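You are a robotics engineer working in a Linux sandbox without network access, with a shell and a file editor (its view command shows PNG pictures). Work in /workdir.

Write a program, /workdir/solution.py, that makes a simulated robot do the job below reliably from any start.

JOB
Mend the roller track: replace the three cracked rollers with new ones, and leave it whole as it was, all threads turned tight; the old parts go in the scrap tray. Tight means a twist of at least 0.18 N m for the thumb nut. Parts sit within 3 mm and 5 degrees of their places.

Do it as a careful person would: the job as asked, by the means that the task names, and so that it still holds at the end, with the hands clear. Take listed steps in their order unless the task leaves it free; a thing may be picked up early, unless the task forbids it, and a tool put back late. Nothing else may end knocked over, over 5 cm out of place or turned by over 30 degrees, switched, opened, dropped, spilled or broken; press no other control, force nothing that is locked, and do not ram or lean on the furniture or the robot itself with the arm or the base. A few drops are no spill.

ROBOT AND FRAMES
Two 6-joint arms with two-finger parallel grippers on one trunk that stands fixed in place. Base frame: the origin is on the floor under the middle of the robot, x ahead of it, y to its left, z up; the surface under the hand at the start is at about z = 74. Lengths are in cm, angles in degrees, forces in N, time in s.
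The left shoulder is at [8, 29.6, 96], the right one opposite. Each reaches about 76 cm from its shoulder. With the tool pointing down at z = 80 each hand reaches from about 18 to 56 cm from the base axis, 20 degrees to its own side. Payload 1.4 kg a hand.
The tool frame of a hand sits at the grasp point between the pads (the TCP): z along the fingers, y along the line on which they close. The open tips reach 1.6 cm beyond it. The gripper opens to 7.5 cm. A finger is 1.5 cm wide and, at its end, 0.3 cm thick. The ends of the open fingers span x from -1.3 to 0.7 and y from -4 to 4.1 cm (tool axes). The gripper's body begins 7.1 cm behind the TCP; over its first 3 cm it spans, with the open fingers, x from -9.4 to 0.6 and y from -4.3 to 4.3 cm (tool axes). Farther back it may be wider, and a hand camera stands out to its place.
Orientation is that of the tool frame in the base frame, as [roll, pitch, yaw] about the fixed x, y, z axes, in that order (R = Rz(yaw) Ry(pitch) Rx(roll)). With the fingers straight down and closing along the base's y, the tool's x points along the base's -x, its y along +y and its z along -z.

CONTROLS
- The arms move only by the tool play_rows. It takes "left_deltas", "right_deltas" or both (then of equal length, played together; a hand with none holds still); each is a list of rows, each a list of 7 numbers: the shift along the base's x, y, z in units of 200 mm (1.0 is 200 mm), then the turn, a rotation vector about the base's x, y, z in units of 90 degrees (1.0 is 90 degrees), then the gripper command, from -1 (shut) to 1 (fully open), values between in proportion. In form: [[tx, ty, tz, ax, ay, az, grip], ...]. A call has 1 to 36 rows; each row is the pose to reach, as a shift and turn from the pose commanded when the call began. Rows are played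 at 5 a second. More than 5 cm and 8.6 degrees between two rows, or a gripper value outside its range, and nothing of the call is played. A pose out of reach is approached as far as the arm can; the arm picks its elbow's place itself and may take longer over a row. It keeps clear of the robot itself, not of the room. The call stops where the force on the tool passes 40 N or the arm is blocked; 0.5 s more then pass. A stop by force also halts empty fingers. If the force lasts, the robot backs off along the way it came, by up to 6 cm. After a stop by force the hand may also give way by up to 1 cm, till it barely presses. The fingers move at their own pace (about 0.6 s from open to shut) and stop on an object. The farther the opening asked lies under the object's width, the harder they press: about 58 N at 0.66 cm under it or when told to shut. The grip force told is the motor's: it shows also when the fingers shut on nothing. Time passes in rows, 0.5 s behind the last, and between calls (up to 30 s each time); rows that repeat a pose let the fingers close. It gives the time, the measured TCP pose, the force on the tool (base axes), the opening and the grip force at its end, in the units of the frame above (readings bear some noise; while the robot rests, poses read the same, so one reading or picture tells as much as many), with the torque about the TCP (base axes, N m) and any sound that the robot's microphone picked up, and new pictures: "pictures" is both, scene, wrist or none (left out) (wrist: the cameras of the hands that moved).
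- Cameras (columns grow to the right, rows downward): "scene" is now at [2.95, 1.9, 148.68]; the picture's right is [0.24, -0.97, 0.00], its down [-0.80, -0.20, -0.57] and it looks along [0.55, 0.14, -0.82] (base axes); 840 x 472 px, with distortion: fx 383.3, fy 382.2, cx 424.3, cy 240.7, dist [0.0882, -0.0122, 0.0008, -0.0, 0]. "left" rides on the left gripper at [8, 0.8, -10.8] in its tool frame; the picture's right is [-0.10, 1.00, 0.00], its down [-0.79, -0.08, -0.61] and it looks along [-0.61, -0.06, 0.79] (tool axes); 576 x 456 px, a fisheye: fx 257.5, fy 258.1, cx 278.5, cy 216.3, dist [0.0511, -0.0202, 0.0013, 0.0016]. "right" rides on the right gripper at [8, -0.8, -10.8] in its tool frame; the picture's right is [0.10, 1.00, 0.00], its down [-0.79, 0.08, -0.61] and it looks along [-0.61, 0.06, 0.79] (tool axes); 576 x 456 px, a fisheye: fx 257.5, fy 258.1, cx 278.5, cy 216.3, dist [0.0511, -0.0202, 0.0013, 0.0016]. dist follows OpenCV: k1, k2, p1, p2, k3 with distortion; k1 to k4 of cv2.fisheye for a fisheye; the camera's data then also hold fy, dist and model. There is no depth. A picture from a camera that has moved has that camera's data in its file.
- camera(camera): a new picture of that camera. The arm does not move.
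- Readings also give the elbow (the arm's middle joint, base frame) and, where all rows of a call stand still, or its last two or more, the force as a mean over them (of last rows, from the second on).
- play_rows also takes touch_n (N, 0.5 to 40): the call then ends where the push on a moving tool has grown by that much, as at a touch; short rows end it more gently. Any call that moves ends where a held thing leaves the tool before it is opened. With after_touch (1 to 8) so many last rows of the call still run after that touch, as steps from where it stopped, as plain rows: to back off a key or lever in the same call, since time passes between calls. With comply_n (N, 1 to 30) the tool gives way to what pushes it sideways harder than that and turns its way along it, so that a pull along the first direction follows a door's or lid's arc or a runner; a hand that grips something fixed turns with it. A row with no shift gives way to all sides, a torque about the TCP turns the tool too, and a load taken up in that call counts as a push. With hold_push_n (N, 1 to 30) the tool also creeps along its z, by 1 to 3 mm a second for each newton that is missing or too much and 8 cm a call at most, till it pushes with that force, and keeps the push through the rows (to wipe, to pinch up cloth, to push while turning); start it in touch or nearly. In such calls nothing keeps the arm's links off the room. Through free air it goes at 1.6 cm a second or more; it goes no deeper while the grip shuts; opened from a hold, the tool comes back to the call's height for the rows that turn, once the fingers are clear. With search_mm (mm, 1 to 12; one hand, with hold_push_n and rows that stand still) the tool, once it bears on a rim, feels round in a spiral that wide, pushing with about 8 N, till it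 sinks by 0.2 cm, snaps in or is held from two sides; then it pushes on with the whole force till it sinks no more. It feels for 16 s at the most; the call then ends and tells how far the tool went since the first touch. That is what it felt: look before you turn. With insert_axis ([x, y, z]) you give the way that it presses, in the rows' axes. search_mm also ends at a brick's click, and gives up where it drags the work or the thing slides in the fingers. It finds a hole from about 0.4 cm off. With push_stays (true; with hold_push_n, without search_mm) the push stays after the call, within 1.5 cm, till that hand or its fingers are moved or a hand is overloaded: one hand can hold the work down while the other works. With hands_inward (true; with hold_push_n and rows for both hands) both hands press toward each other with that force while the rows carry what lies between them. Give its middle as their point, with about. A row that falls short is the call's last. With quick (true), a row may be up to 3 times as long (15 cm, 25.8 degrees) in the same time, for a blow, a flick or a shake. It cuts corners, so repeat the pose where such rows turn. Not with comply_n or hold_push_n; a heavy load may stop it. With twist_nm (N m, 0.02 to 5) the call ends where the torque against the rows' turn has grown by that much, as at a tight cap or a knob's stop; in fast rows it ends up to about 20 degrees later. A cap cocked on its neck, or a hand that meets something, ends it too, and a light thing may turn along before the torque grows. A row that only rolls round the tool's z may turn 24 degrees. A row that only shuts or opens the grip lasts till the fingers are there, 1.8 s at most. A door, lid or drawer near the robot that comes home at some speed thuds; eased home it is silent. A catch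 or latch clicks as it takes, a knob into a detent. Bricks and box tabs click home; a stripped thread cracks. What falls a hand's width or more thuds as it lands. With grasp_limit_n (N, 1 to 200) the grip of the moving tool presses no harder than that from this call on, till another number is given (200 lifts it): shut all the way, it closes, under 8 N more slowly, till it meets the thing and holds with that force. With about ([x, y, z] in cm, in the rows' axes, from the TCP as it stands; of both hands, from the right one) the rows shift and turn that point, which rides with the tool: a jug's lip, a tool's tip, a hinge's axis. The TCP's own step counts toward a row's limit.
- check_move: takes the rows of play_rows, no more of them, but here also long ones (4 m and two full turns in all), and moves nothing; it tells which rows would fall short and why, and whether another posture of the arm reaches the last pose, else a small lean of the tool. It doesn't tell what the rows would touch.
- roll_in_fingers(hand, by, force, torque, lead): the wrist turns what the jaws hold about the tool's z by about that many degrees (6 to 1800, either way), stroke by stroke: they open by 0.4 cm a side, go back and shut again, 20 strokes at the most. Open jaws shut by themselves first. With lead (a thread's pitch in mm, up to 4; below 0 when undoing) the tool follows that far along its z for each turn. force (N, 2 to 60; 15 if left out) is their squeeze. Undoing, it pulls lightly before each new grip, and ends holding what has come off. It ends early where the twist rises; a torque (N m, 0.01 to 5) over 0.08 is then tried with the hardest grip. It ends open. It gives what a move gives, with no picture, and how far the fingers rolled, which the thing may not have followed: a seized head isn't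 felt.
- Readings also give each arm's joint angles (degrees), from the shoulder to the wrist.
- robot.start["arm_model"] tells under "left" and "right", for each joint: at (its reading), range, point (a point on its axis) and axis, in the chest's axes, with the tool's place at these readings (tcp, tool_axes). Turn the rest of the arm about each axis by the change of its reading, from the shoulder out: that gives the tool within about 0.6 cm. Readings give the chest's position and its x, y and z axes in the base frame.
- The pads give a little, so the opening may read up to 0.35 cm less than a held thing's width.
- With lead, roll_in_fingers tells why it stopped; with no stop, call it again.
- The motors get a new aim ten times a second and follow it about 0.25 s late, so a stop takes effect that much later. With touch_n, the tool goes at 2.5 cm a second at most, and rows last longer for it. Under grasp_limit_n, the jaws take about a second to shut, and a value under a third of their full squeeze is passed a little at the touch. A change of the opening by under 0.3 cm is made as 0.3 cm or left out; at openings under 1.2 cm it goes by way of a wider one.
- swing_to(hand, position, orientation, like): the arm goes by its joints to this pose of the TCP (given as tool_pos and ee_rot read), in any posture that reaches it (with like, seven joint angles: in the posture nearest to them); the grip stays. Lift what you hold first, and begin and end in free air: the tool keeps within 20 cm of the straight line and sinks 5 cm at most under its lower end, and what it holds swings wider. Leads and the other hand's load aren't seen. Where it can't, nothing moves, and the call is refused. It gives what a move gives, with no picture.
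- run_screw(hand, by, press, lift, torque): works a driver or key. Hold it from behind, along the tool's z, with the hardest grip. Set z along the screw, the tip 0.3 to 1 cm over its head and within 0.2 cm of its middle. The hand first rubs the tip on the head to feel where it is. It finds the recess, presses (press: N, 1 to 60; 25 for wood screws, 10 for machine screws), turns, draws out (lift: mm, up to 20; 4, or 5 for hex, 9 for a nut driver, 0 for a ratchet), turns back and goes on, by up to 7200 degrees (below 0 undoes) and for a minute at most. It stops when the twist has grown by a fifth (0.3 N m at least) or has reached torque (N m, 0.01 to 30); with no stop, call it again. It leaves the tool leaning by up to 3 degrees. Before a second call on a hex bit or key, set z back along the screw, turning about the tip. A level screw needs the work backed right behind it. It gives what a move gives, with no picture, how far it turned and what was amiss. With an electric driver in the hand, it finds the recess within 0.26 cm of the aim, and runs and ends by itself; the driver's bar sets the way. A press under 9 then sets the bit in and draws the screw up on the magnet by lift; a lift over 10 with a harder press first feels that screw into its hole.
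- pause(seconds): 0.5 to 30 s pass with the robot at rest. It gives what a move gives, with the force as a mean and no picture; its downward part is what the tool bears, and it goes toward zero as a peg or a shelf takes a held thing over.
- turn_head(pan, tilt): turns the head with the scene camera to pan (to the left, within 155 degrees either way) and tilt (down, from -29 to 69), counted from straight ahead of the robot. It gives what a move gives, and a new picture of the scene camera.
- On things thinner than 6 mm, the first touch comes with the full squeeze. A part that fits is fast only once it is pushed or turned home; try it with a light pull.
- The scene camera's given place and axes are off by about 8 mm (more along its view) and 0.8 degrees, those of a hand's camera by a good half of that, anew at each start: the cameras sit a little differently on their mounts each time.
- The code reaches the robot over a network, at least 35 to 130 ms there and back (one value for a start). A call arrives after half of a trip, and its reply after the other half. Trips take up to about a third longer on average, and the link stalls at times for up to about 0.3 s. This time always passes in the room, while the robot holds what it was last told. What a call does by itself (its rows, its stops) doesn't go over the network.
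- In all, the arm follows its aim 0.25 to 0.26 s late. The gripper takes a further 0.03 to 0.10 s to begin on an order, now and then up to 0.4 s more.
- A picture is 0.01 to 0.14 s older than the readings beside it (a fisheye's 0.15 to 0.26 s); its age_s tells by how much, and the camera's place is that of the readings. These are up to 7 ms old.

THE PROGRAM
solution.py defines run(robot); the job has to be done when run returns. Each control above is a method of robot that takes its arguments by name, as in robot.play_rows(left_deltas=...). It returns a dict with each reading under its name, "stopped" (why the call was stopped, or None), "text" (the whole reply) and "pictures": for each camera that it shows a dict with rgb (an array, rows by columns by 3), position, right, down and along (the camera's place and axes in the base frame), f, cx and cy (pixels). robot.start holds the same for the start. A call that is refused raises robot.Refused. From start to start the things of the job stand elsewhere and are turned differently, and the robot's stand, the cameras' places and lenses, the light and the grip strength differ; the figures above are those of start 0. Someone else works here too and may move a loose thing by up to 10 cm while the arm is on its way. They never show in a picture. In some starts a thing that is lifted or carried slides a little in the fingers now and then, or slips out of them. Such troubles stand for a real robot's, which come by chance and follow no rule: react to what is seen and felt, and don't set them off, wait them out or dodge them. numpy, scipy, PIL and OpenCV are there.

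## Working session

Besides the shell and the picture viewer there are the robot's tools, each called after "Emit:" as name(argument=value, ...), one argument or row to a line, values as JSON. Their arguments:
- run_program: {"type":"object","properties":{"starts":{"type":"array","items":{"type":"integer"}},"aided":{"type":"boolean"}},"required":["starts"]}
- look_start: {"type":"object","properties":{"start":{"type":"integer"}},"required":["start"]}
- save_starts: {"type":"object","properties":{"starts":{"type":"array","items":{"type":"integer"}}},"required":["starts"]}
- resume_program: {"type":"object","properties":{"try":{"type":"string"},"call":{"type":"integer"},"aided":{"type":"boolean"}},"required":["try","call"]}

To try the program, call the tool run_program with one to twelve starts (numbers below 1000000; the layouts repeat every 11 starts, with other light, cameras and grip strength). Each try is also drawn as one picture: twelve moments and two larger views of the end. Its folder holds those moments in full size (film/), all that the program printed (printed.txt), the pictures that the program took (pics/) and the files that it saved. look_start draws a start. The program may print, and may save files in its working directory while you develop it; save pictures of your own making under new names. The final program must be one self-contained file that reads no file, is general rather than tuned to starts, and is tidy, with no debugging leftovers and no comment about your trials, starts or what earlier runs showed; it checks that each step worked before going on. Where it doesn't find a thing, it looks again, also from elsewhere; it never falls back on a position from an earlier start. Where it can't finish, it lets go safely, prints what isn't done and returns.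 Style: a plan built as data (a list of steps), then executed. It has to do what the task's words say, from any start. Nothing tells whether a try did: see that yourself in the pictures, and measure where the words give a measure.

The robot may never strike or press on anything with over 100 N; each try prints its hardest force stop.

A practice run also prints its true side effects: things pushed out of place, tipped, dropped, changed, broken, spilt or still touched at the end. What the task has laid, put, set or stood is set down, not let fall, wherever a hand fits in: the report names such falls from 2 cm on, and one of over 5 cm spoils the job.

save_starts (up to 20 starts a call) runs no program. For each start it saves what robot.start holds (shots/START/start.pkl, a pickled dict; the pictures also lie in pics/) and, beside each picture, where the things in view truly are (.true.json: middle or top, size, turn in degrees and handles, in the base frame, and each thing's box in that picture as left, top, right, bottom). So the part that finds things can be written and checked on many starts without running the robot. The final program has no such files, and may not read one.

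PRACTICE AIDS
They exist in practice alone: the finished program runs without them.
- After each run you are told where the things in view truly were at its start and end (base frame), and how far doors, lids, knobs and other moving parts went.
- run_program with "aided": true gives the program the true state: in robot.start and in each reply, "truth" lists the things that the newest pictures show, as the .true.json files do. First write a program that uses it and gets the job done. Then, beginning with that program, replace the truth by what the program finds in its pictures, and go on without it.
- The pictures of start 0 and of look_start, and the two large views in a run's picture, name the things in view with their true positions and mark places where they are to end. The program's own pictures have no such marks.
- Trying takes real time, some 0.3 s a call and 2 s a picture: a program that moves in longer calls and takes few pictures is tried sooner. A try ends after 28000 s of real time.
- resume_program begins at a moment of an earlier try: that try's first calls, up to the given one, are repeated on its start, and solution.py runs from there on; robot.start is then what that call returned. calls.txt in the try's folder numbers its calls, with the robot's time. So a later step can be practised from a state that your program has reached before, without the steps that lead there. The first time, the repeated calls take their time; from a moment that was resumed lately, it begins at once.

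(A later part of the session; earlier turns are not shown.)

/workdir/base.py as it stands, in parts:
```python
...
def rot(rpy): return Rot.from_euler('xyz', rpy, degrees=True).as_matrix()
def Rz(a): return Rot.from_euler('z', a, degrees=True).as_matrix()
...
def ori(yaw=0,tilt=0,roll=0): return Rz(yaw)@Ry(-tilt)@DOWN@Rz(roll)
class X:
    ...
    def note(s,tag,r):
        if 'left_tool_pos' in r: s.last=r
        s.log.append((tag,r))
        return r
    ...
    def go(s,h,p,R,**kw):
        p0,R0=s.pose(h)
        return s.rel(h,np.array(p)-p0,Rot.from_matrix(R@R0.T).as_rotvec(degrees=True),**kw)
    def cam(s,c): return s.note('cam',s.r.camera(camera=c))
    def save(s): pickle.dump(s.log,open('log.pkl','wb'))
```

View /workdir/tmp/a.png

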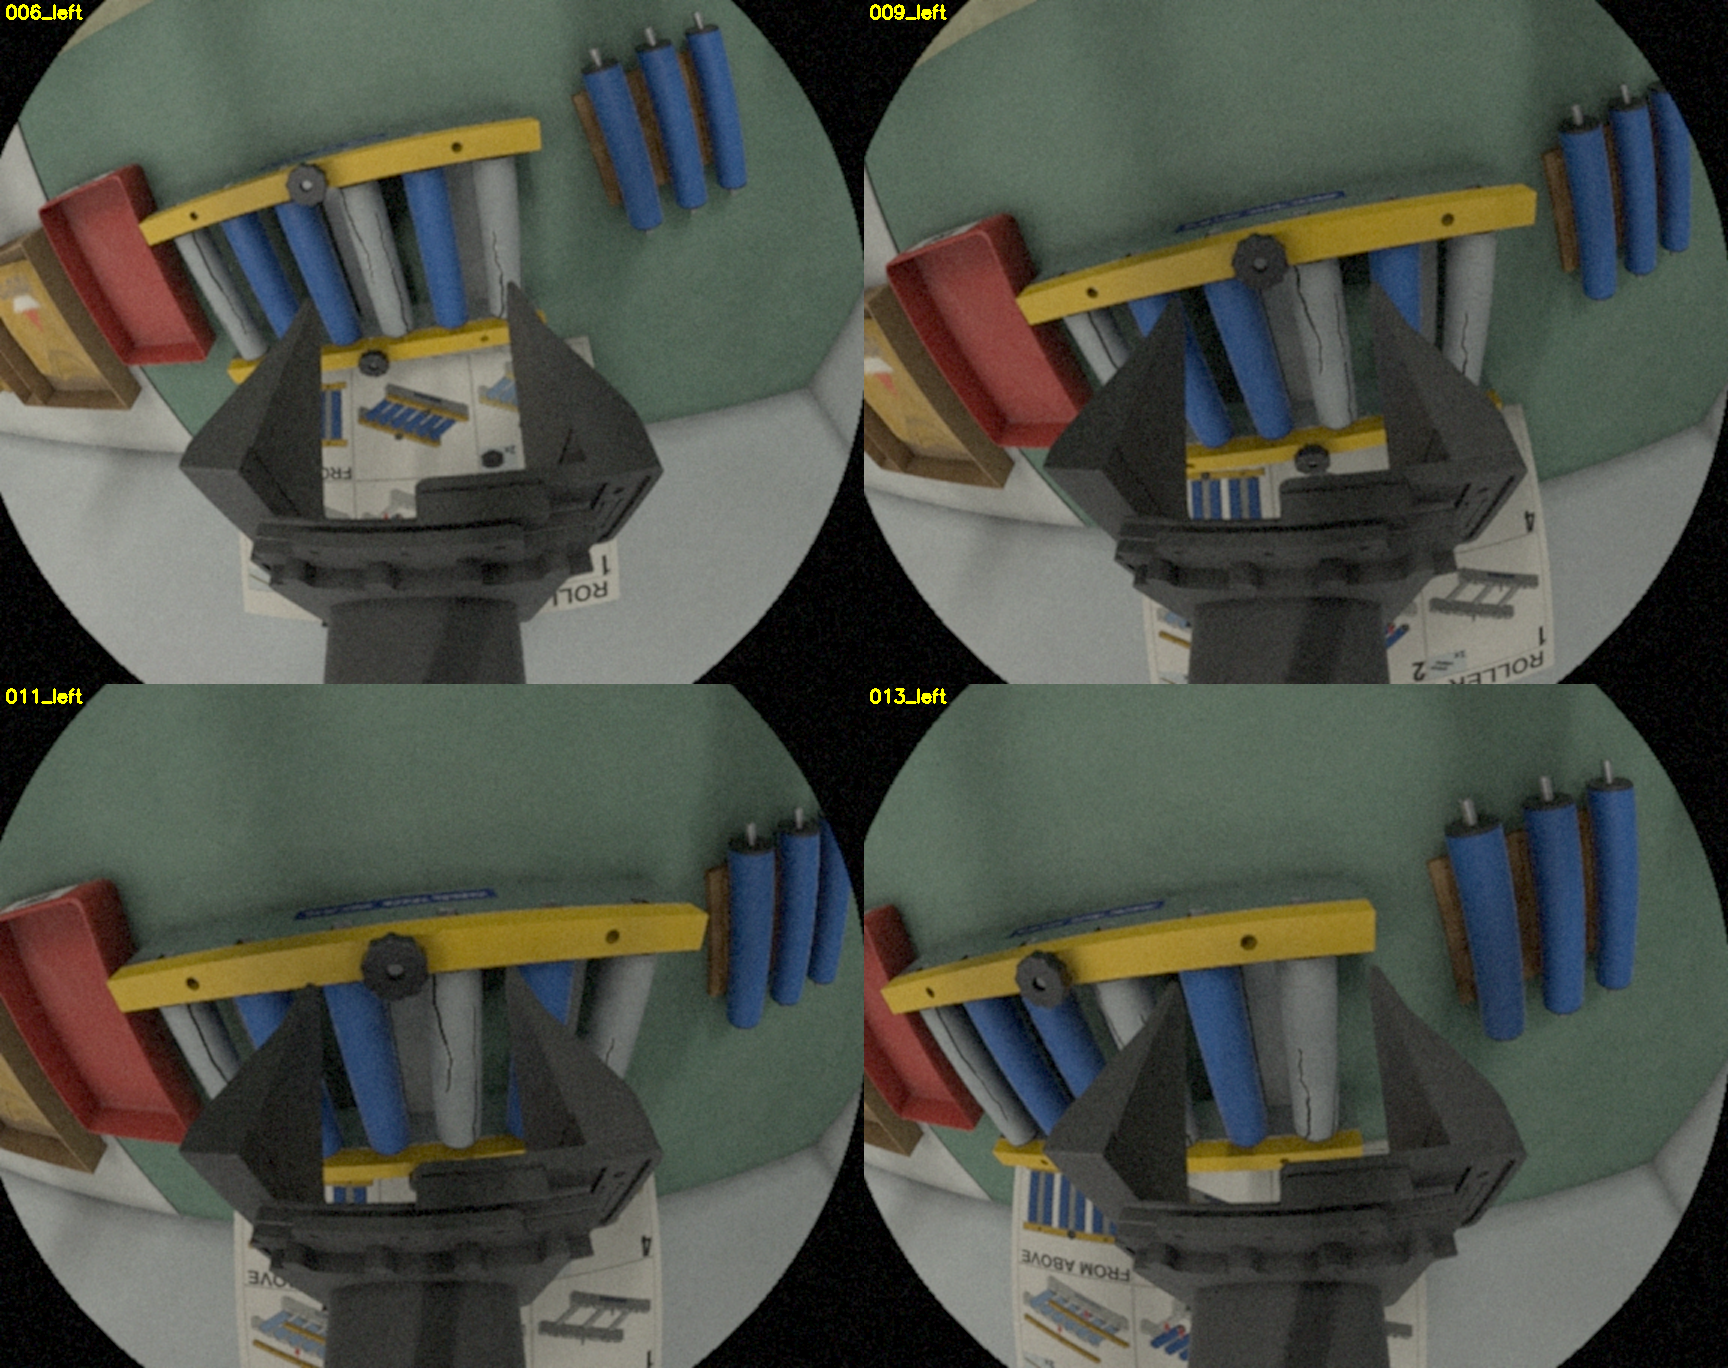

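View /workdir/tmp/b.png

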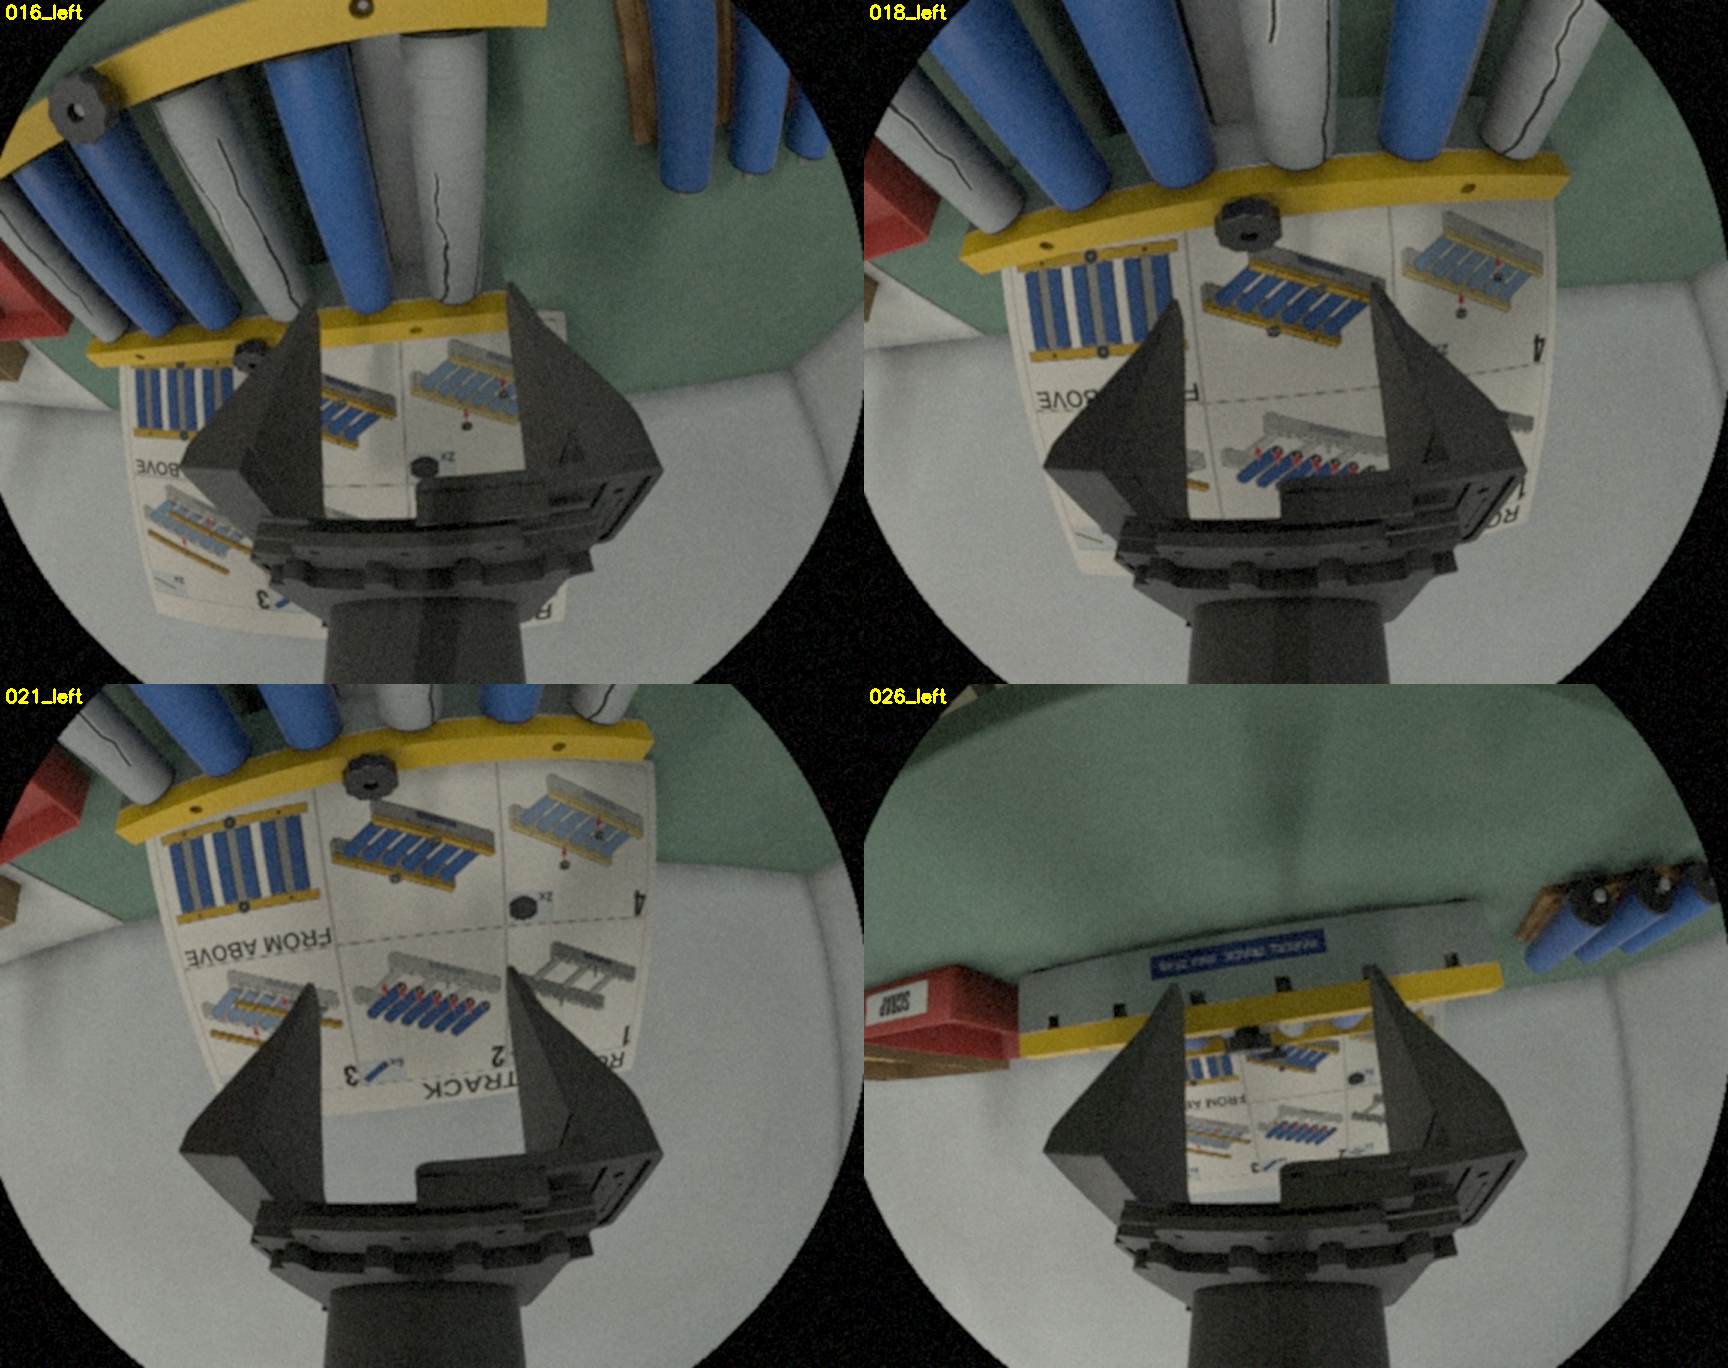

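View /workdir/tmp/c.png

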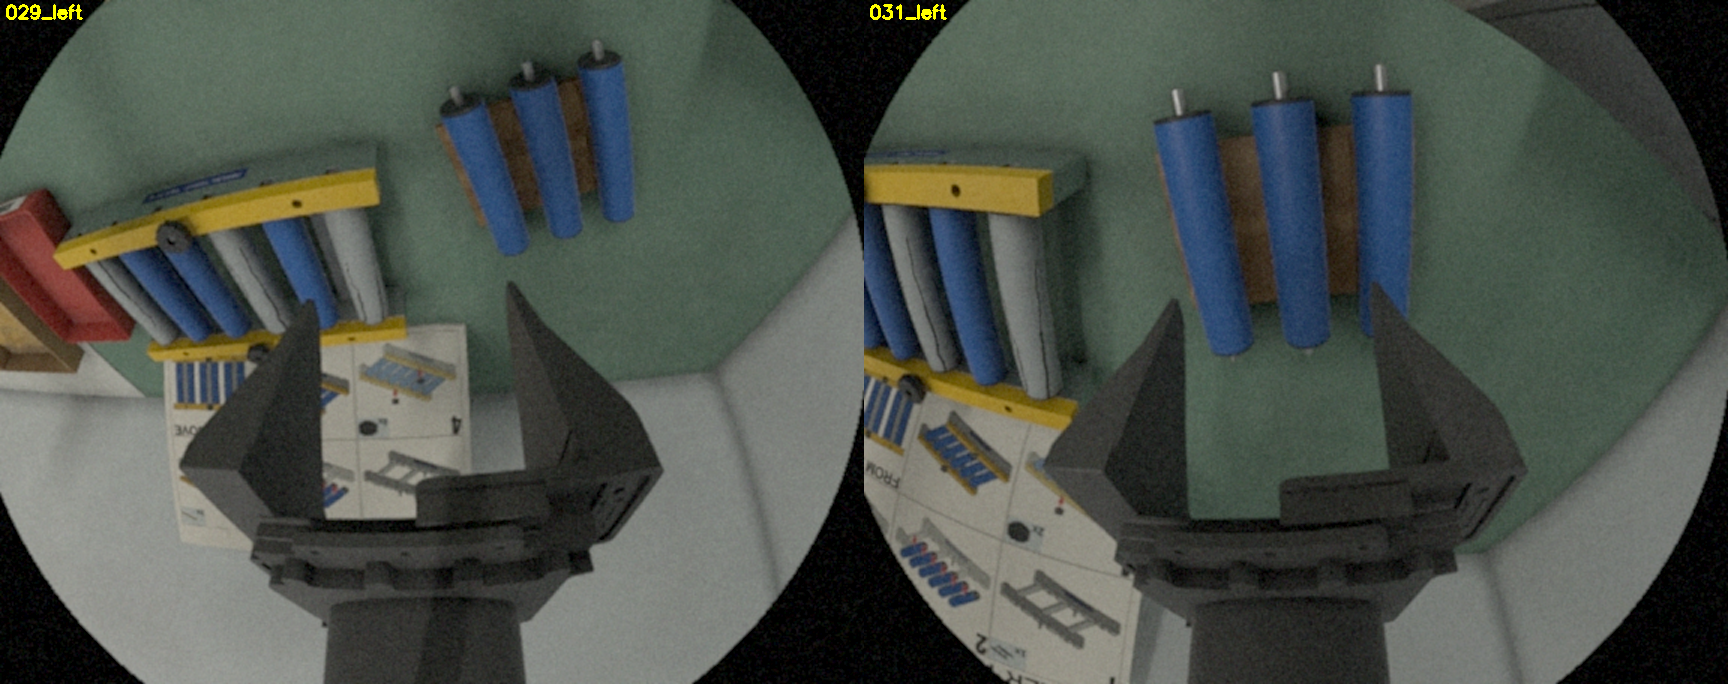

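View /workdir/tmp/d.png

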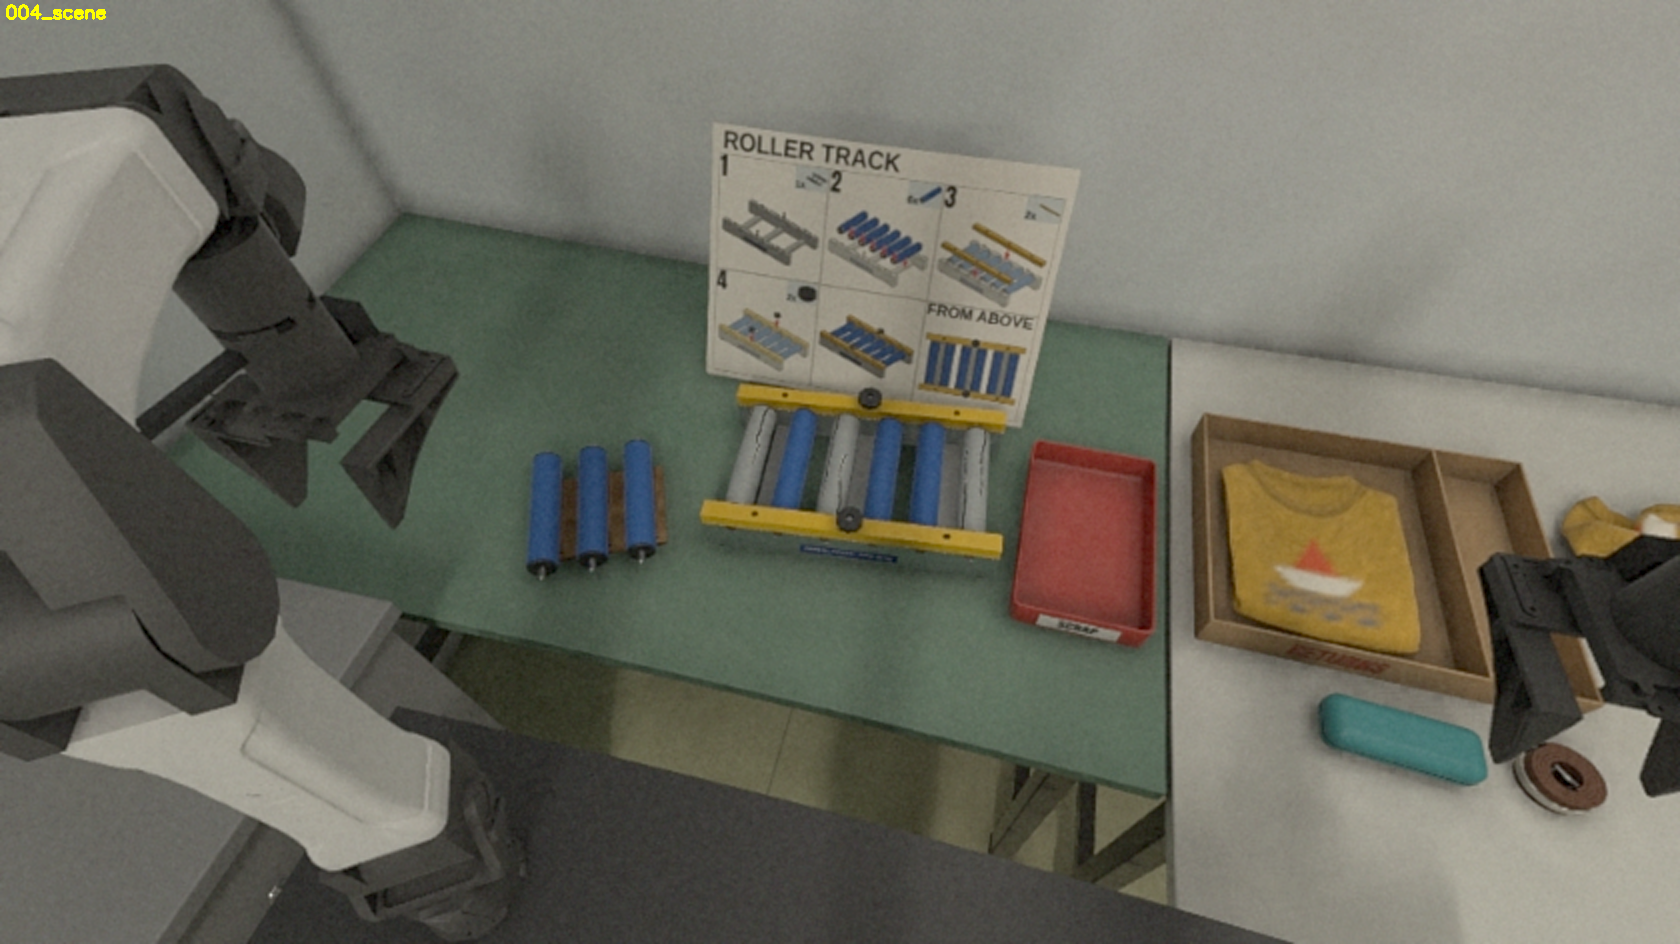

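```bash
cd /workdir; python3 -c "
import cv2, numpy as np, pickle
for i in range(11):
    d=pickle.load(open(f'shots/{i}/start.pkl','rb'))
    p=d['pictures']['left']; print(i,p['f'],p['fy'],p['cx'],p['cy'],p['dist'],p['rgb'].shape, d['pictures']['scene']['dist'], d['pictures']['scene']['rgb'].shape)
P='runs/002_start0/pics/'
def crop(f,x,y,w,h,s):
    im=cv2.imread(P+f)[y:y+h,x:x+w]; im=(255*(im/255.)**0.6).astype(np.uint8); return cv2.resize(im,None,fx=s,fy=s,interpolation=cv2.INTER_CUBIC)
a=crop('026_left.png',90,130,360,140,4); b=crop('011_left.png',90,130,360,140,4)
cv2.imwrite('tmp/a.png',np.vstack([a,b]))
ims=[cv2.imread(f'shots/{i}/pics/000_left.png') for i in range(11)]; ims.append(ims[0]*0)
cv2.imwrite('tmp/b.png',cv2.resize(np.vstack([np.hstack(ims[k:k+4]) for k in (0,4,8)]),None,fx=.75,fy=.75,interpolation=cv2.INTER_AREA))
"
```

```text
0 257.5 258.1 278.5 216.3 [ 0.0511 -0.0202  0.0013  0.0016] (456, 576, 3) [ 0.0882 -0.0122  0.0008 -0.      0.    ] (472, 840, 3)
1 257.5 258.1 278.5 216.3 [ 0.0511 -0.0202  0.0013  0.0016] (456, 576, 3) [ 0.0882 -0.0122  0.0008 -0.      0.    ] (472, 840, 3)
2 257.5 258.1 278.5 216.3 [ 0.0511 -0.0202  0.0013  0.0016] (456, 576, 3) [ 0.0882 -0.0122  0.0008 -0.      0.    ] (472, 840, 3)
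3 257.5 258.1 278.5 216.3 [ 0.0511 -0.0202  0.0013  0.0016] (456, 576, 3) [ 0.0882 -0.0122  0.0008 -0.      0.    ] (472, 840, 3)
4 257.5 258.1 278.5 216.3 [ 0.0511 -0.0202  0.0013  0.0016] (456, 576, 3) [ 0.0882 -0.0122  0.0008 -0.      0.    ] (472, 840, 3)
5 257.5 258.1 278.5 216.3 [ 0.0511 -0.0202  0.0013  0.0016] (456, 576, 3) [ 0.0882 -0.0122  0.0008 -0.      0.    ] (472, 840, 3)
6 257.5 258.1 278.5 216.3 [ 0.0511 -0.0202  0.0013  0.0016] (456, 576, 3) [ 0.0882 -0.0122  0.0008 -0.      0.    ] (472, 840, 3)
7 257.5 258.1 278.5 216.3 [ 0.0511 -0.0202  0.0013  0.0016] (456, 576, 3) [ 0.0882 -0.0122  0.0008 -0.      0.    ] (472, 840, 3)
8 257.5 258.1 278.5 216.3 [ 0.0511 -0.0202  0.0013  0.0016] (456, 576, 3) [ 0.0882 -0.0122  0.0008 -0.      0.    ] (472, 840, 3)
9 257.5 258.1 278.5 216.3 [ 0.0511 -0.0202  0.0013  0.0016] (456, 576, 3) [ 0.0882 -0.0122  0.0008 -0.      0.    ] (472, 840, 3)
10 257.5 258.1 278.5 216.3 [ 0.0511 -0.0202  0.0013  0.0016] (456, 576, 3) [ 0.0882 -0.0122  0.0008 -0.      0.    ] (472, 840, 3)
```

View /workdir/tmp/a.png

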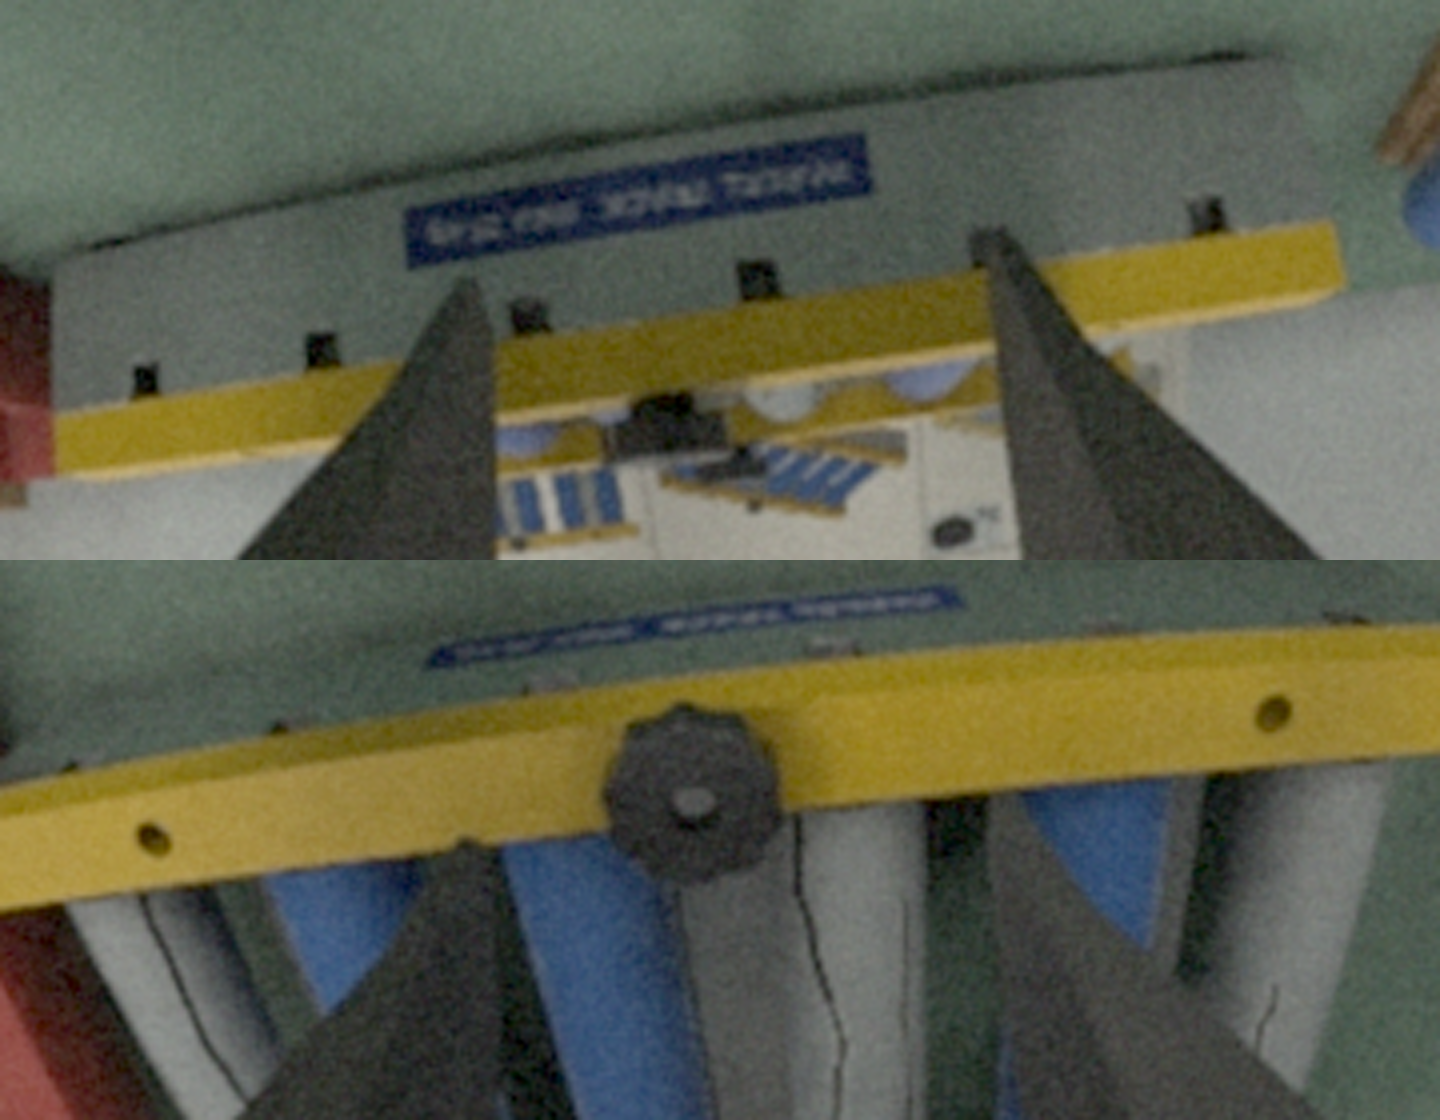

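View /workdir/tmp/b.png

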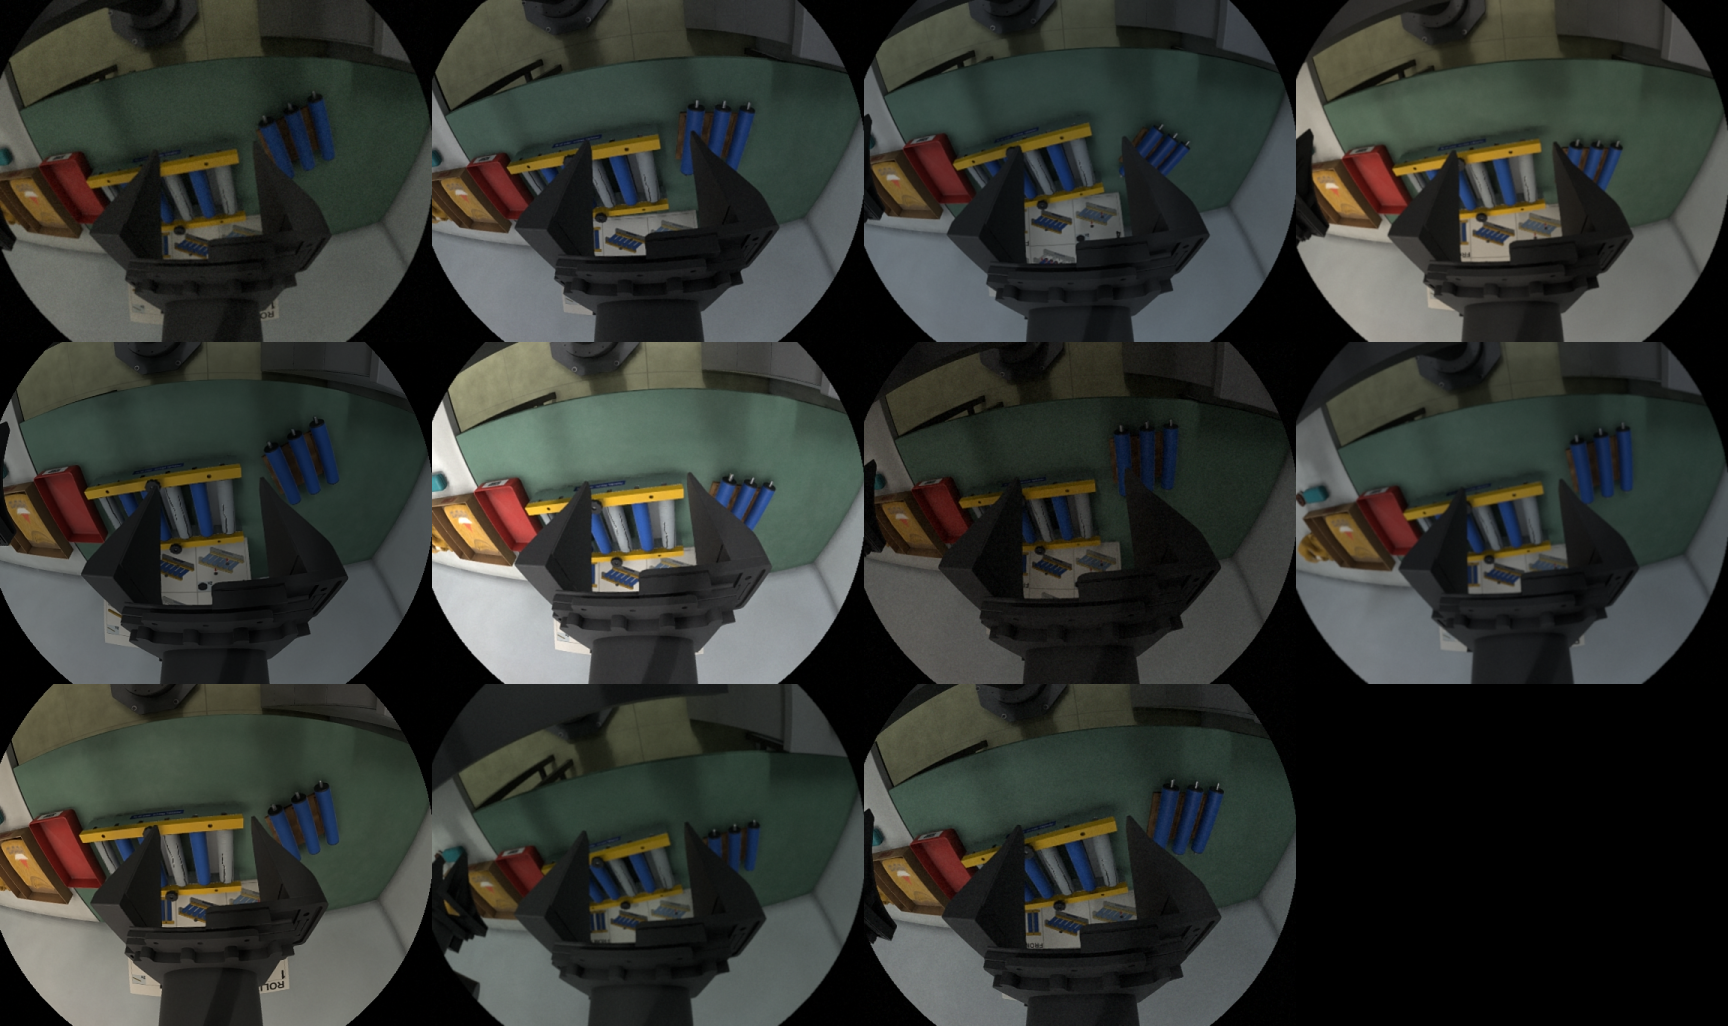

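```bash
cd /workdir; cat > kin.py <<'EOF'
import numpy as np, pickle
from scipy.spatial.transform import Rotation as Rot
from base import *
J=[0,1,3,4,5,6]
class Kin:
    def __init__(s,start,h):
        m=start['arm_model'][h]; s.c=np.array(start['chest position']); 
        s.at=np.array(m['at'])[J]; s.rng=np.array(m['range'])[J]
        s.pt=np.array(m['point'])[J]+s.c; s.ax=np.array(m['axis'])[J]; s.ax/=np.linalg.norm(s.ax,axis=1)[:,None]
        s.tcp=np.array(m['tcp'])+s.c; s.R=np.array(m['tool_axes']).T
    def fk(s,q,jac=False):
        R=np.eye(3); t=np.zeros(3); P=[];A=[]
        for i in range(6):
            P.append(R@s.pt[i]+t); A.append(R@s.ax[i])
            Ri=Rot.from_rotvec(s.ax[i]*np.radians(q[i]-s.at[i])).as_matrix()
            t=R@(s.pt[i]-Ri@s.pt[i])+t; R=R@Ri
        p=R@s.tcp+t; R=R@s.R
        if not jac: return p,R
        P=np.array(P);A=np.array(A)
        return p,R,np.vstack([np.cross(A,p-P).T,A.T]),P,A
    def ik(s,p,R,q=None):
        q=np.array([15,45,70,50,90,15.] if q is None else q,float)
        for _ in range(60):
            p0,R0,Jm,_,_=s.fk(q,True)
            e=np.r_[p-p0,20*Rot.from_matrix(R@R0.T).as_rotvec()]; Jm[3:]*=20
            if np.linalg.norm(e)<1e-3: break
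            dq=np.degrees(np.linalg.solve(Jm.T@Jm+0.5*np.eye(6),Jm.T@e))
            q=np.clip(q+dq/max(1,np.abs(dq).max()/15),s.rng[:,0],s.rng[:,1])
        return q,np.linalg.norm(e)
if __name__=='__main__':
    st=pickle.load(open('shots/0/start.pkl','rb')); k=Kin(st,'left')
    L=pickle.load(open('runs/002_start0/log.pkl','rb'))
    for t,r in L[::3]:
        if 'left_tool_pos' in r:
            p,R=k.fk(np.array(r['left_joint angles'])[J]); print(np.round(p-r['left_tool_pos'],2),np.round(Rot.from_matrix(R@rot(r['left_ee_rot']).T).as_rotvec(degrees=True),2))
    np.set_printoptions(precision=0,suppress=True)
    for name,p in [('nearnut',[46.1,11.8,81.3]),('nearnut up',[46.1,11.8,85]),('farnut',[63.5,13.4,81.3]),('r5',[56,-.3,78.5]),('r5 up',[56,-.3,85]),('r5near',[52,-.7,78.5]),('tray',[52.8,-16,77]),('trayup',[52.8,-16,83]),('tray1',[57.8,-11,77]),('rest',[56.9,49.8,77]),('rest2',[52,55.5,84])]:
        for yaw in (0,-30):
            print(name,yaw,[(t,int(q[2]) if e<.05 else -1) for t in (0,10,20,30,40,50,60) for q,e in [k.ik(np.array(p),ori(yaw,t))]])
EOF
python3 kin.py
```

```text
[ 0.04 -0.03  0.04] [-0.05 -0.06 -0.1 ]
[ 0.05 -0.    0.07] [-0.06 -0.1  -0.07]
[ 0.   -0.02  0.04] [-0.02 -0.02 -0.01]
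[0.01 0.03 0.  ] [ 0.05  0.04 -0.  ]
[0.06 0.03 0.06] [-0.02 -0.16  0.06]
[ 0.04  0.03 -0.02] [ 0.08 -0.    0.07]
[ 0.03 -0.01  0.  ] [-0.02 -0.02 -0.07]
[-0.    0.03  0.  ] [0.03 0.03 0.11]
[-0.    0.01  0.02] [ 0.05  0.01 -0.01]
nearnut 0 [(0, 62), (10, 79), (20, 94), (30, 106), (40, 117), (50, 127), (60, 135)]
nearnut -30 [(0, 60), (10, 79), (20, 95), (30, 108), (40, 120), (50, 131), (60, 139)]
nearnut up 0 [(0, 57), (10, 75), (20, 90), (30, 103), (40, 114), (50, 125), (60, 133)]
nearnut up -30 [(0, 55), (10, 75), (20, 91), (30, 105), (40, 117), (50, 129), (60, 138)]
farnut 0 [(0, -1), (10, -1), (20, -1), (30, 36), (40, 64), (50, 80), (60, 92)]
farnut -30 [(0, -1), (10, -1), (20, -1), (30, 37), (40, 64), (50, 81), (60, 93)]
r5 0 [(0, -1), (10, -1), (20, -1), (30, 44), (40, 66), (50, 80), (60, 90)]
r5 -30 [(0, -1), (10, -1), (20, -1), (30, 53), (40, 74), (50, 88), (60, 99)]
r5 up 0 [(0, -1), (10, -1), (20, -1), (30, 32), (40, 60), (50, 77), (60, 89)]
r5 up -30 [(0, -1), (10, -1), (20, -1), (30, 45), (40, 69), (50, 86), (60, 98)]
r5near 0 [(0, -1), (10, -1), (20, 39), (30, 63), (40, 78), (50, 90), (60, 99)]
r5near -30 [(0, -1), (10, -1), (20, 45), (30, 70), (40, 87), (50, 99), (60, 109)]
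tray 0 [(0, -1), (10, -1), (20, -1), (30, -1), (40, -1), (50, -1), (60, 40)]
tray -30 [(0, -1), (10, -1), (20, -1), (30, -1), (40, -1), (50, 53), (60, 69)]
trayup 0 [(0, -1), (10, -1), (20, -1), (30, -1), (40, -1), (50, -1), (60, 38)]
trayup -30 [(0, -1), (10, -1), (20, -1), (30, -1), (40, -1), (50, 51), (60, 69)]
tray1 0 [(0, -1), (10, -1), (20, -1), (30, -1), (40, -1), (50, -1), (60, 47)]
tray1 -30 [(0, -1), (10, -1), (20, -1), (30, -1), (40, -1), (50, 53), (60, 69)]
rest 0 [(0, -1), (10, -1), (20, 50), (30, 71), (40, 87), (50, 98), (60, 107)]
rest -30 [(0, -1), (10, -1), (20, 39), (30, 58), (40, 70), (50, 79), (60, 87)]
rest2 0 [(0, -1), (10, -1), (20, 53), (30, 73), (40, 87), (50, 99), (60, 109)]
rest2 -30 [(0, -1), (10, -1), (20, 42), (30, 56), (40, 67), (50, 75), (60, 83)]
```

```bash
cd /workdir; cat > exp2.py <<'EOF'
def run(robot):
    x=X(robot)
    T={t['name']:t for t in robot.start['truth']}; c=np.array(T['track frame']['centre']); a=T['track frame']['yaw']+90
    W=lambda u,v,z: np.r_[c[:2],74]+Rz(a)@np.array([u,v,z])
    x.go('right',[42,-22,104],ori(0,65)); x.go('left',[42,32,104],ori(0,65))
    for g in (1,0.33,-0.1,-0.6,-1):
        rows=[[0,0,0,0,0,0,g]]*4
        x.note('grip',robot.play_rows(left_deltas=rows,right_deltas=rows,pictures='wrist'))
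        if not x.last['pictures']: x.cam('left'); x.cam('right')
    x.go('right',[28,-38,97],ori(0,0),grip=1); x.go('left',[28,45,97],ori(0,0),grip=1)
    x.cam('scene')
    for p,R in [(W(-10,0,18),ori(a,5)),(W(-8.7,0,11),ori(a,0)),(W(-8.7,0,11),ori(a+50,0)),(W(-8.7,0,11),ori(a,0)),(W(-8.7,0,11),ori(a-60,0)),(W(-8.7,0,11),ori(a,0)),(W(-8.7,0,11),ori(a,25)),(W(-3,-13,12),ori(a,35)),(W(-3,2.6,12),ori(a,35)),(W(-3,13,12),ori(a,35)),(W(-3,2.6,12),ori(a,35)),(W(-3,2.6,12),ori(a,20)),(W(-14,0,10),ori(a,35)),(W(-12,20,14),ori(a,10))]:
        x.go('left',p,R); x.go('left',p,R,pictures='wrist',hold=2)
    x.go('left',[30,41,100],ori(0,0))
    x.save()
EOF
cat base.py exp2.py > solution.py
```

```text
(no output)
```

Emit:
run_program(
  starts=[5,3,10,6],
  aided=true,
)

```text
start 5: the program ran to its end; ended at 68 s after 39 calls; force stops 0; side effects: none; picture: runs/003_start5/film.png
truly, at the start (base frame, cm): track frame middle [54.6, 13.3, 77.6], turned -86.0 degrees; blue roller middle [53.8, 48.0, 76.4], turned -100.0 degrees; blue roller middle [54.0, 21.1, 78.0], turned -86.0 degrees; blue roller middle [52.9, 42.9, 76.4], turned -100.0 degrees; blue roller middle [54.8, 10.7, 78.0], turned -86.0 degrees; blue roller middle [55.2, 5.5, 78.0], turned -86.0 degrees; blue roller middle [52.1, 37.8, 76.4], turned -100.0 degrees; guide bar middle [45.9, 12.7, 79.4], turned -86.0 degrees; guide bar middle [63.3, 13.9, 79.4], turned -86.0 degrees; thumb nut middle [45.9, 12.7, 80.9], turned -86.0 degrees; thumb nut middle [63.3, 13.9, 80.9], turned -86.0 degrees; cracked roller middle [53.6, 26.3, 78.0], turned -86.0 degrees; cracked roller middle [54.4, 15.9, 78.0], turned -86.0 degrees; cracked roller middle [55.5, 0.4, 78.0], turned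 -86.0 degrees; scrap top [52.8, -13.3, 74.4], turned -90.0 degrees; scrap tray middle [52.8, -13.3, 76.0], turned -90.0 degrees
truly, at the end (base frame, cm): track frame middle [54.6, 13.3, 77.6], turned -86.0 degrees; blue roller middle [53.8, 48.0, 76.4], turned -100.0 degrees; blue roller middle [54.0, 21.1, 78.0], turned -86.0 degrees; blue roller middle [52.9, 42.9, 76.4], turned -100.0 degrees; blue roller middle [54.8, 10.7, 78.0], turned -86.0 degrees; blue roller middle [55.2, 5.5, 78.0], turned -86.0 degrees; blue roller middle [52.1, 37.8, 76.4], turned -100.0 degrees; guide bar middle [45.9, 12.7, 79.4], turned -86.0 degrees; guide bar middle [63.3, 13.9, 79.4], turned -86.0 degrees; thumb nut middle [45.9, 12.7, 80.9], turned -86.0 degrees; thumb nut middle [63.3, 13.9, 80.9], turned -86.0 degrees; cracked roller middle [53.6, 26.3, 78.0], turned -86.0 degrees; cracked roller middle [54.4, 15.9, 78.0], turned -86.0 degrees; cracked roller middle [55.5, 0.4, 78.0], turned -86.0 degrees; scrap top [52.8, -13.3, 74.4], turned -90.0 degrees; glasses case middle [37.8, -42.0, 75.8], turned -3.0 degrees

start 3: the program ran to its end; ended at 66 s after 39 calls; force stops 0; side effects: none; picture: runs/003_start3/film.png
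truly, at the start (base frame, cm): track frame middle [53.1, 19.4, 77.6], turned -84.0 degrees; blue roller middle [53.9, 53.0, 76.4], turned -95.0 degrees; blue roller middle [52.4, 27.2, 78.0], turned -84.0 degrees; blue roller middle [53.4, 47.8, 76.4], turned -95.0 degrees; blue roller middle [53.4, 16.8, 78.0], turned -84.0 degrees; blue roller middle [53.9, 11.6, 78.0], turned -84.0 degrees; blue roller middle [52.9, 42.7, 76.4], turned -95.0 degrees; guide bar middle [44.5, 18.5, 79.4], turned -84.0 degrees; guide bar middle [61.8, 20.2, 79.4], turned -84.0 degrees; thumb nut middle [44.5, 18.5, 80.9], turned -84.0 degrees; thumb nut middle [61.8, 20.2, 80.9], turned -84.0 degrees; cracked roller middle [51.9, 32.3, 78.0], turned -84.0 degrees; cracked roller middle [52.9, 22.0, 78.0], turned -84.0 degrees; cracked roller middle [54.4, 6.5, 78.0], turned -84.0 degrees; scrap top [52.8, -8.3, 74.4], turned -90.0 degrees; scrap tray middle [52.8, -8.3, 76.0], turned -90.0 degrees
truly, at the end (base frame, cm): track frame middle [53.1, 19.4, 77.6], turned -84.0 degrees; blue roller middle [53.9, 53.0, 76.4], turned -95.0 degrees; blue roller middle [52.4, 27.2, 78.0], turned -84.0 degrees; blue roller middle [53.4, 47.8, 76.4], turned -95.0 degrees; blue roller middle [53.4, 16.8, 78.0], turned -84.0 degrees; blue roller middle [53.9, 11.6, 78.0], turned -84.0 degrees; blue roller middle [52.9, 42.7, 76.4], turned -95.0 degrees; guide bar middle [44.5, 18.5, 79.4], turned -84.0 degrees; guide bar middle [61.8, 20.2, 79.4], turned -84.0 degrees; thumb nut middle [44.5, 18.5, 80.9], turned -84.0 degrees; thumb nut middle [61.8, 20.2, 80.9], turned -84.0 degrees; cracked roller middle [51.9, 32.3, 78.0], turned -84.0 degrees; cracked roller middle [52.9, 22.0,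 78.0], turned -84.0 degrees; cracked roller middle [54.4, 6.5, 78.0], turned -84.0 degrees; scrap top [52.8, -8.3, 74.4], turned -90.0 degrees; glasses case middle [37.8, -37.0, 75.8], turned -3.0 degrees

start 10: the program ran to its end; ended at 66 s after 39 calls; force stops 0; side effects: none; picture: runs/003_start10/film.png
truly, at the start (base frame, cm): track frame middle [53.9, 13.4, 77.6], turned -81.0 degrees; blue roller middle [46.5, 48.8, 76.4], turned -95.0 degrees; blue roller middle [52.7, 21.1, 78.0], turned -81.0 degrees; blue roller middle [46.0, 43.6, 76.4], turned -95.0 degrees; blue roller middle [54.3, 10.9, 78.0], turned -81.0 degrees; blue roller middle [55.1, 5.7, 78.0], turned -81.0 degrees; blue roller middle [45.6, 38.5, 76.4], turned -95.0 degrees; guide bar middle [45.3, 12.1, 79.4], turned -81.0 degrees; guide bar middle [62.5, 14.8, 79.4], turned -81.0 degrees; thumb nut middle [45.3, 12.1, 80.9], turned -81.0 degrees; thumb nut middle [62.5, 14.8, 80.9], turned -81.0 degrees; cracked roller middle [51.9, 26.3, 78.0], turned -81.0 degrees; cracked roller middle [53.5, 16.0, 78.0], turned -81.0 degrees; cracked roller middle [55.9, 0.6, 78.0], turned -81.0 degrees; scrap top [52.8, -13.3, 74.4], turned -90.0 degrees; roller rest middle [46.0, 43.6, 74.6], turned -95.0 degrees
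truly, at the end (base frame, cm): track frame middle [53.9, 13.4, 77.6], turned -81.0 degrees; blue roller middle [46.5, 48.8, 76.4], turned -95.0 degrees; blue roller middle [52.7, 21.1, 78.0], turned -81.0 degrees; blue roller middle [46.0, 43.6, 76.4], turned -95.0 degrees; blue roller middle [54.3, 10.9, 78.0], turned -81.0 degrees; blue roller middle [55.1, 5.7, 78.0], turned -81.0 degrees; blue roller middle [45.6, 38.5, 76.4], turned -95.0 degrees; guide bar middle [45.3, 12.1, 79.4], turned -81.0 degrees; guide bar middle [62.5, 14.8, 79.4], turned -81.0 degrees; thumb nut middle [45.3, 12.1, 80.9], turned -81.0 degrees; thumb nut middle [62.5, 14.8, 80.9], turned -81.0 degrees; cracked roller middle [51.9, 26.3, 78.0], turned -81.0 degrees; cracked roller middle [53.5, 16.0, 78.0], turned -81.0 degrees; cracked roller middle [55.9, 0.6, 78.0], turned -81.0 degrees; scrap top [52.8, -13.3, 74.4], turned -90.0 degrees; glasses case middle [37.8, -42.0, 75.8], turned -3.0 degrees

start 6: the program ran to its end; ended at 65 s after 39 calls; force stops 0; side effects: none; picture: runs/003_start6/film.png
truly, at the start (base frame, cm): track frame middle [54.3, 14.0, 77.6], turned -86.0 degrees; blue roller middle [40.2, 46.5, 76.4], turned -83.0 degrees; blue roller middle [53.7, 21.8, 78.0], turned -86.0 degrees; blue roller middle [40.8, 41.3, 76.4], turned -83.0 degrees; blue roller middle [54.5, 11.4, 78.0], turned -86.0 degrees; blue roller middle [54.8, 6.2, 78.0], turned -86.0 degrees; blue roller middle [41.5, 36.1, 76.4], turned -83.0 degrees; guide bar middle [45.6, 13.4, 79.4], turned -86.0 degrees; guide bar middle [63.0, 14.6, 79.4], turned -86.0 degrees; thumb nut middle [45.6, 13.4, 80.9], turned -86.0 degrees; thumb nut middle [63.0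, 14.6, 80.9], turned -86.0 degrees; cracked roller middle [53.4, 27.0, 78.0], turned -86.0 degrees; cracked roller middle [54.1, 16.6, 78.0], turned -86.0 degrees; cracked roller middle [55.2, 1.1, 78.0], turned -86.0 degrees; scrap top [52.8, -13.3, 74.4], turned -90.0 degrees; roller rest middle [40.8, 41.2, 74.6], turned -83.0 degrees
truly, at the end (base frame, cm): track frame middle [54.3, 14.0, 77.6], turned -86.0 degrees; blue roller middle [40.2, 46.5, 76.4], turned -83.0 degrees; blue roller middle [53.7, 21.8, 78.0], turned -86.0 degrees; blue roller middle [40.8, 41.3, 76.4], turned -83.0 degrees; blue roller middle [54.5, 11.4, 78.0], turned -86.0 degrees; blue roller middle [54.8, 6.2, 78.0], turned -86.0 degrees; blue roller middle [41.5, 36.1, 76.4], turned -83.0 degrees; guide bar middle [45.6, 13.4, 79.4], turned -86.0 degrees; guide bar middle [63.0, 14.6, 79.4], turned -86.0 degrees; thumb nut middle [45.6, 13.4, 80.9], turned -86.0 degrees; thumb nut middle [63.0, 14.6, 80.9], turned -86.0 degrees; cracked roller middle [53.4, 27.0, 78.0], turned -86.0 degrees; cracked roller middle [54.1, 16.6, 78.0], turned -86.0 degrees; cracked roller middle [55.2, 1.1, 78.0], turned -86.0 degrees; scrap top [52.8, -13.3, 74.4], turned -90.0 degrees; glasses case middle [37.8, -42.0, 75.8], turned -3.0 degrees
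```

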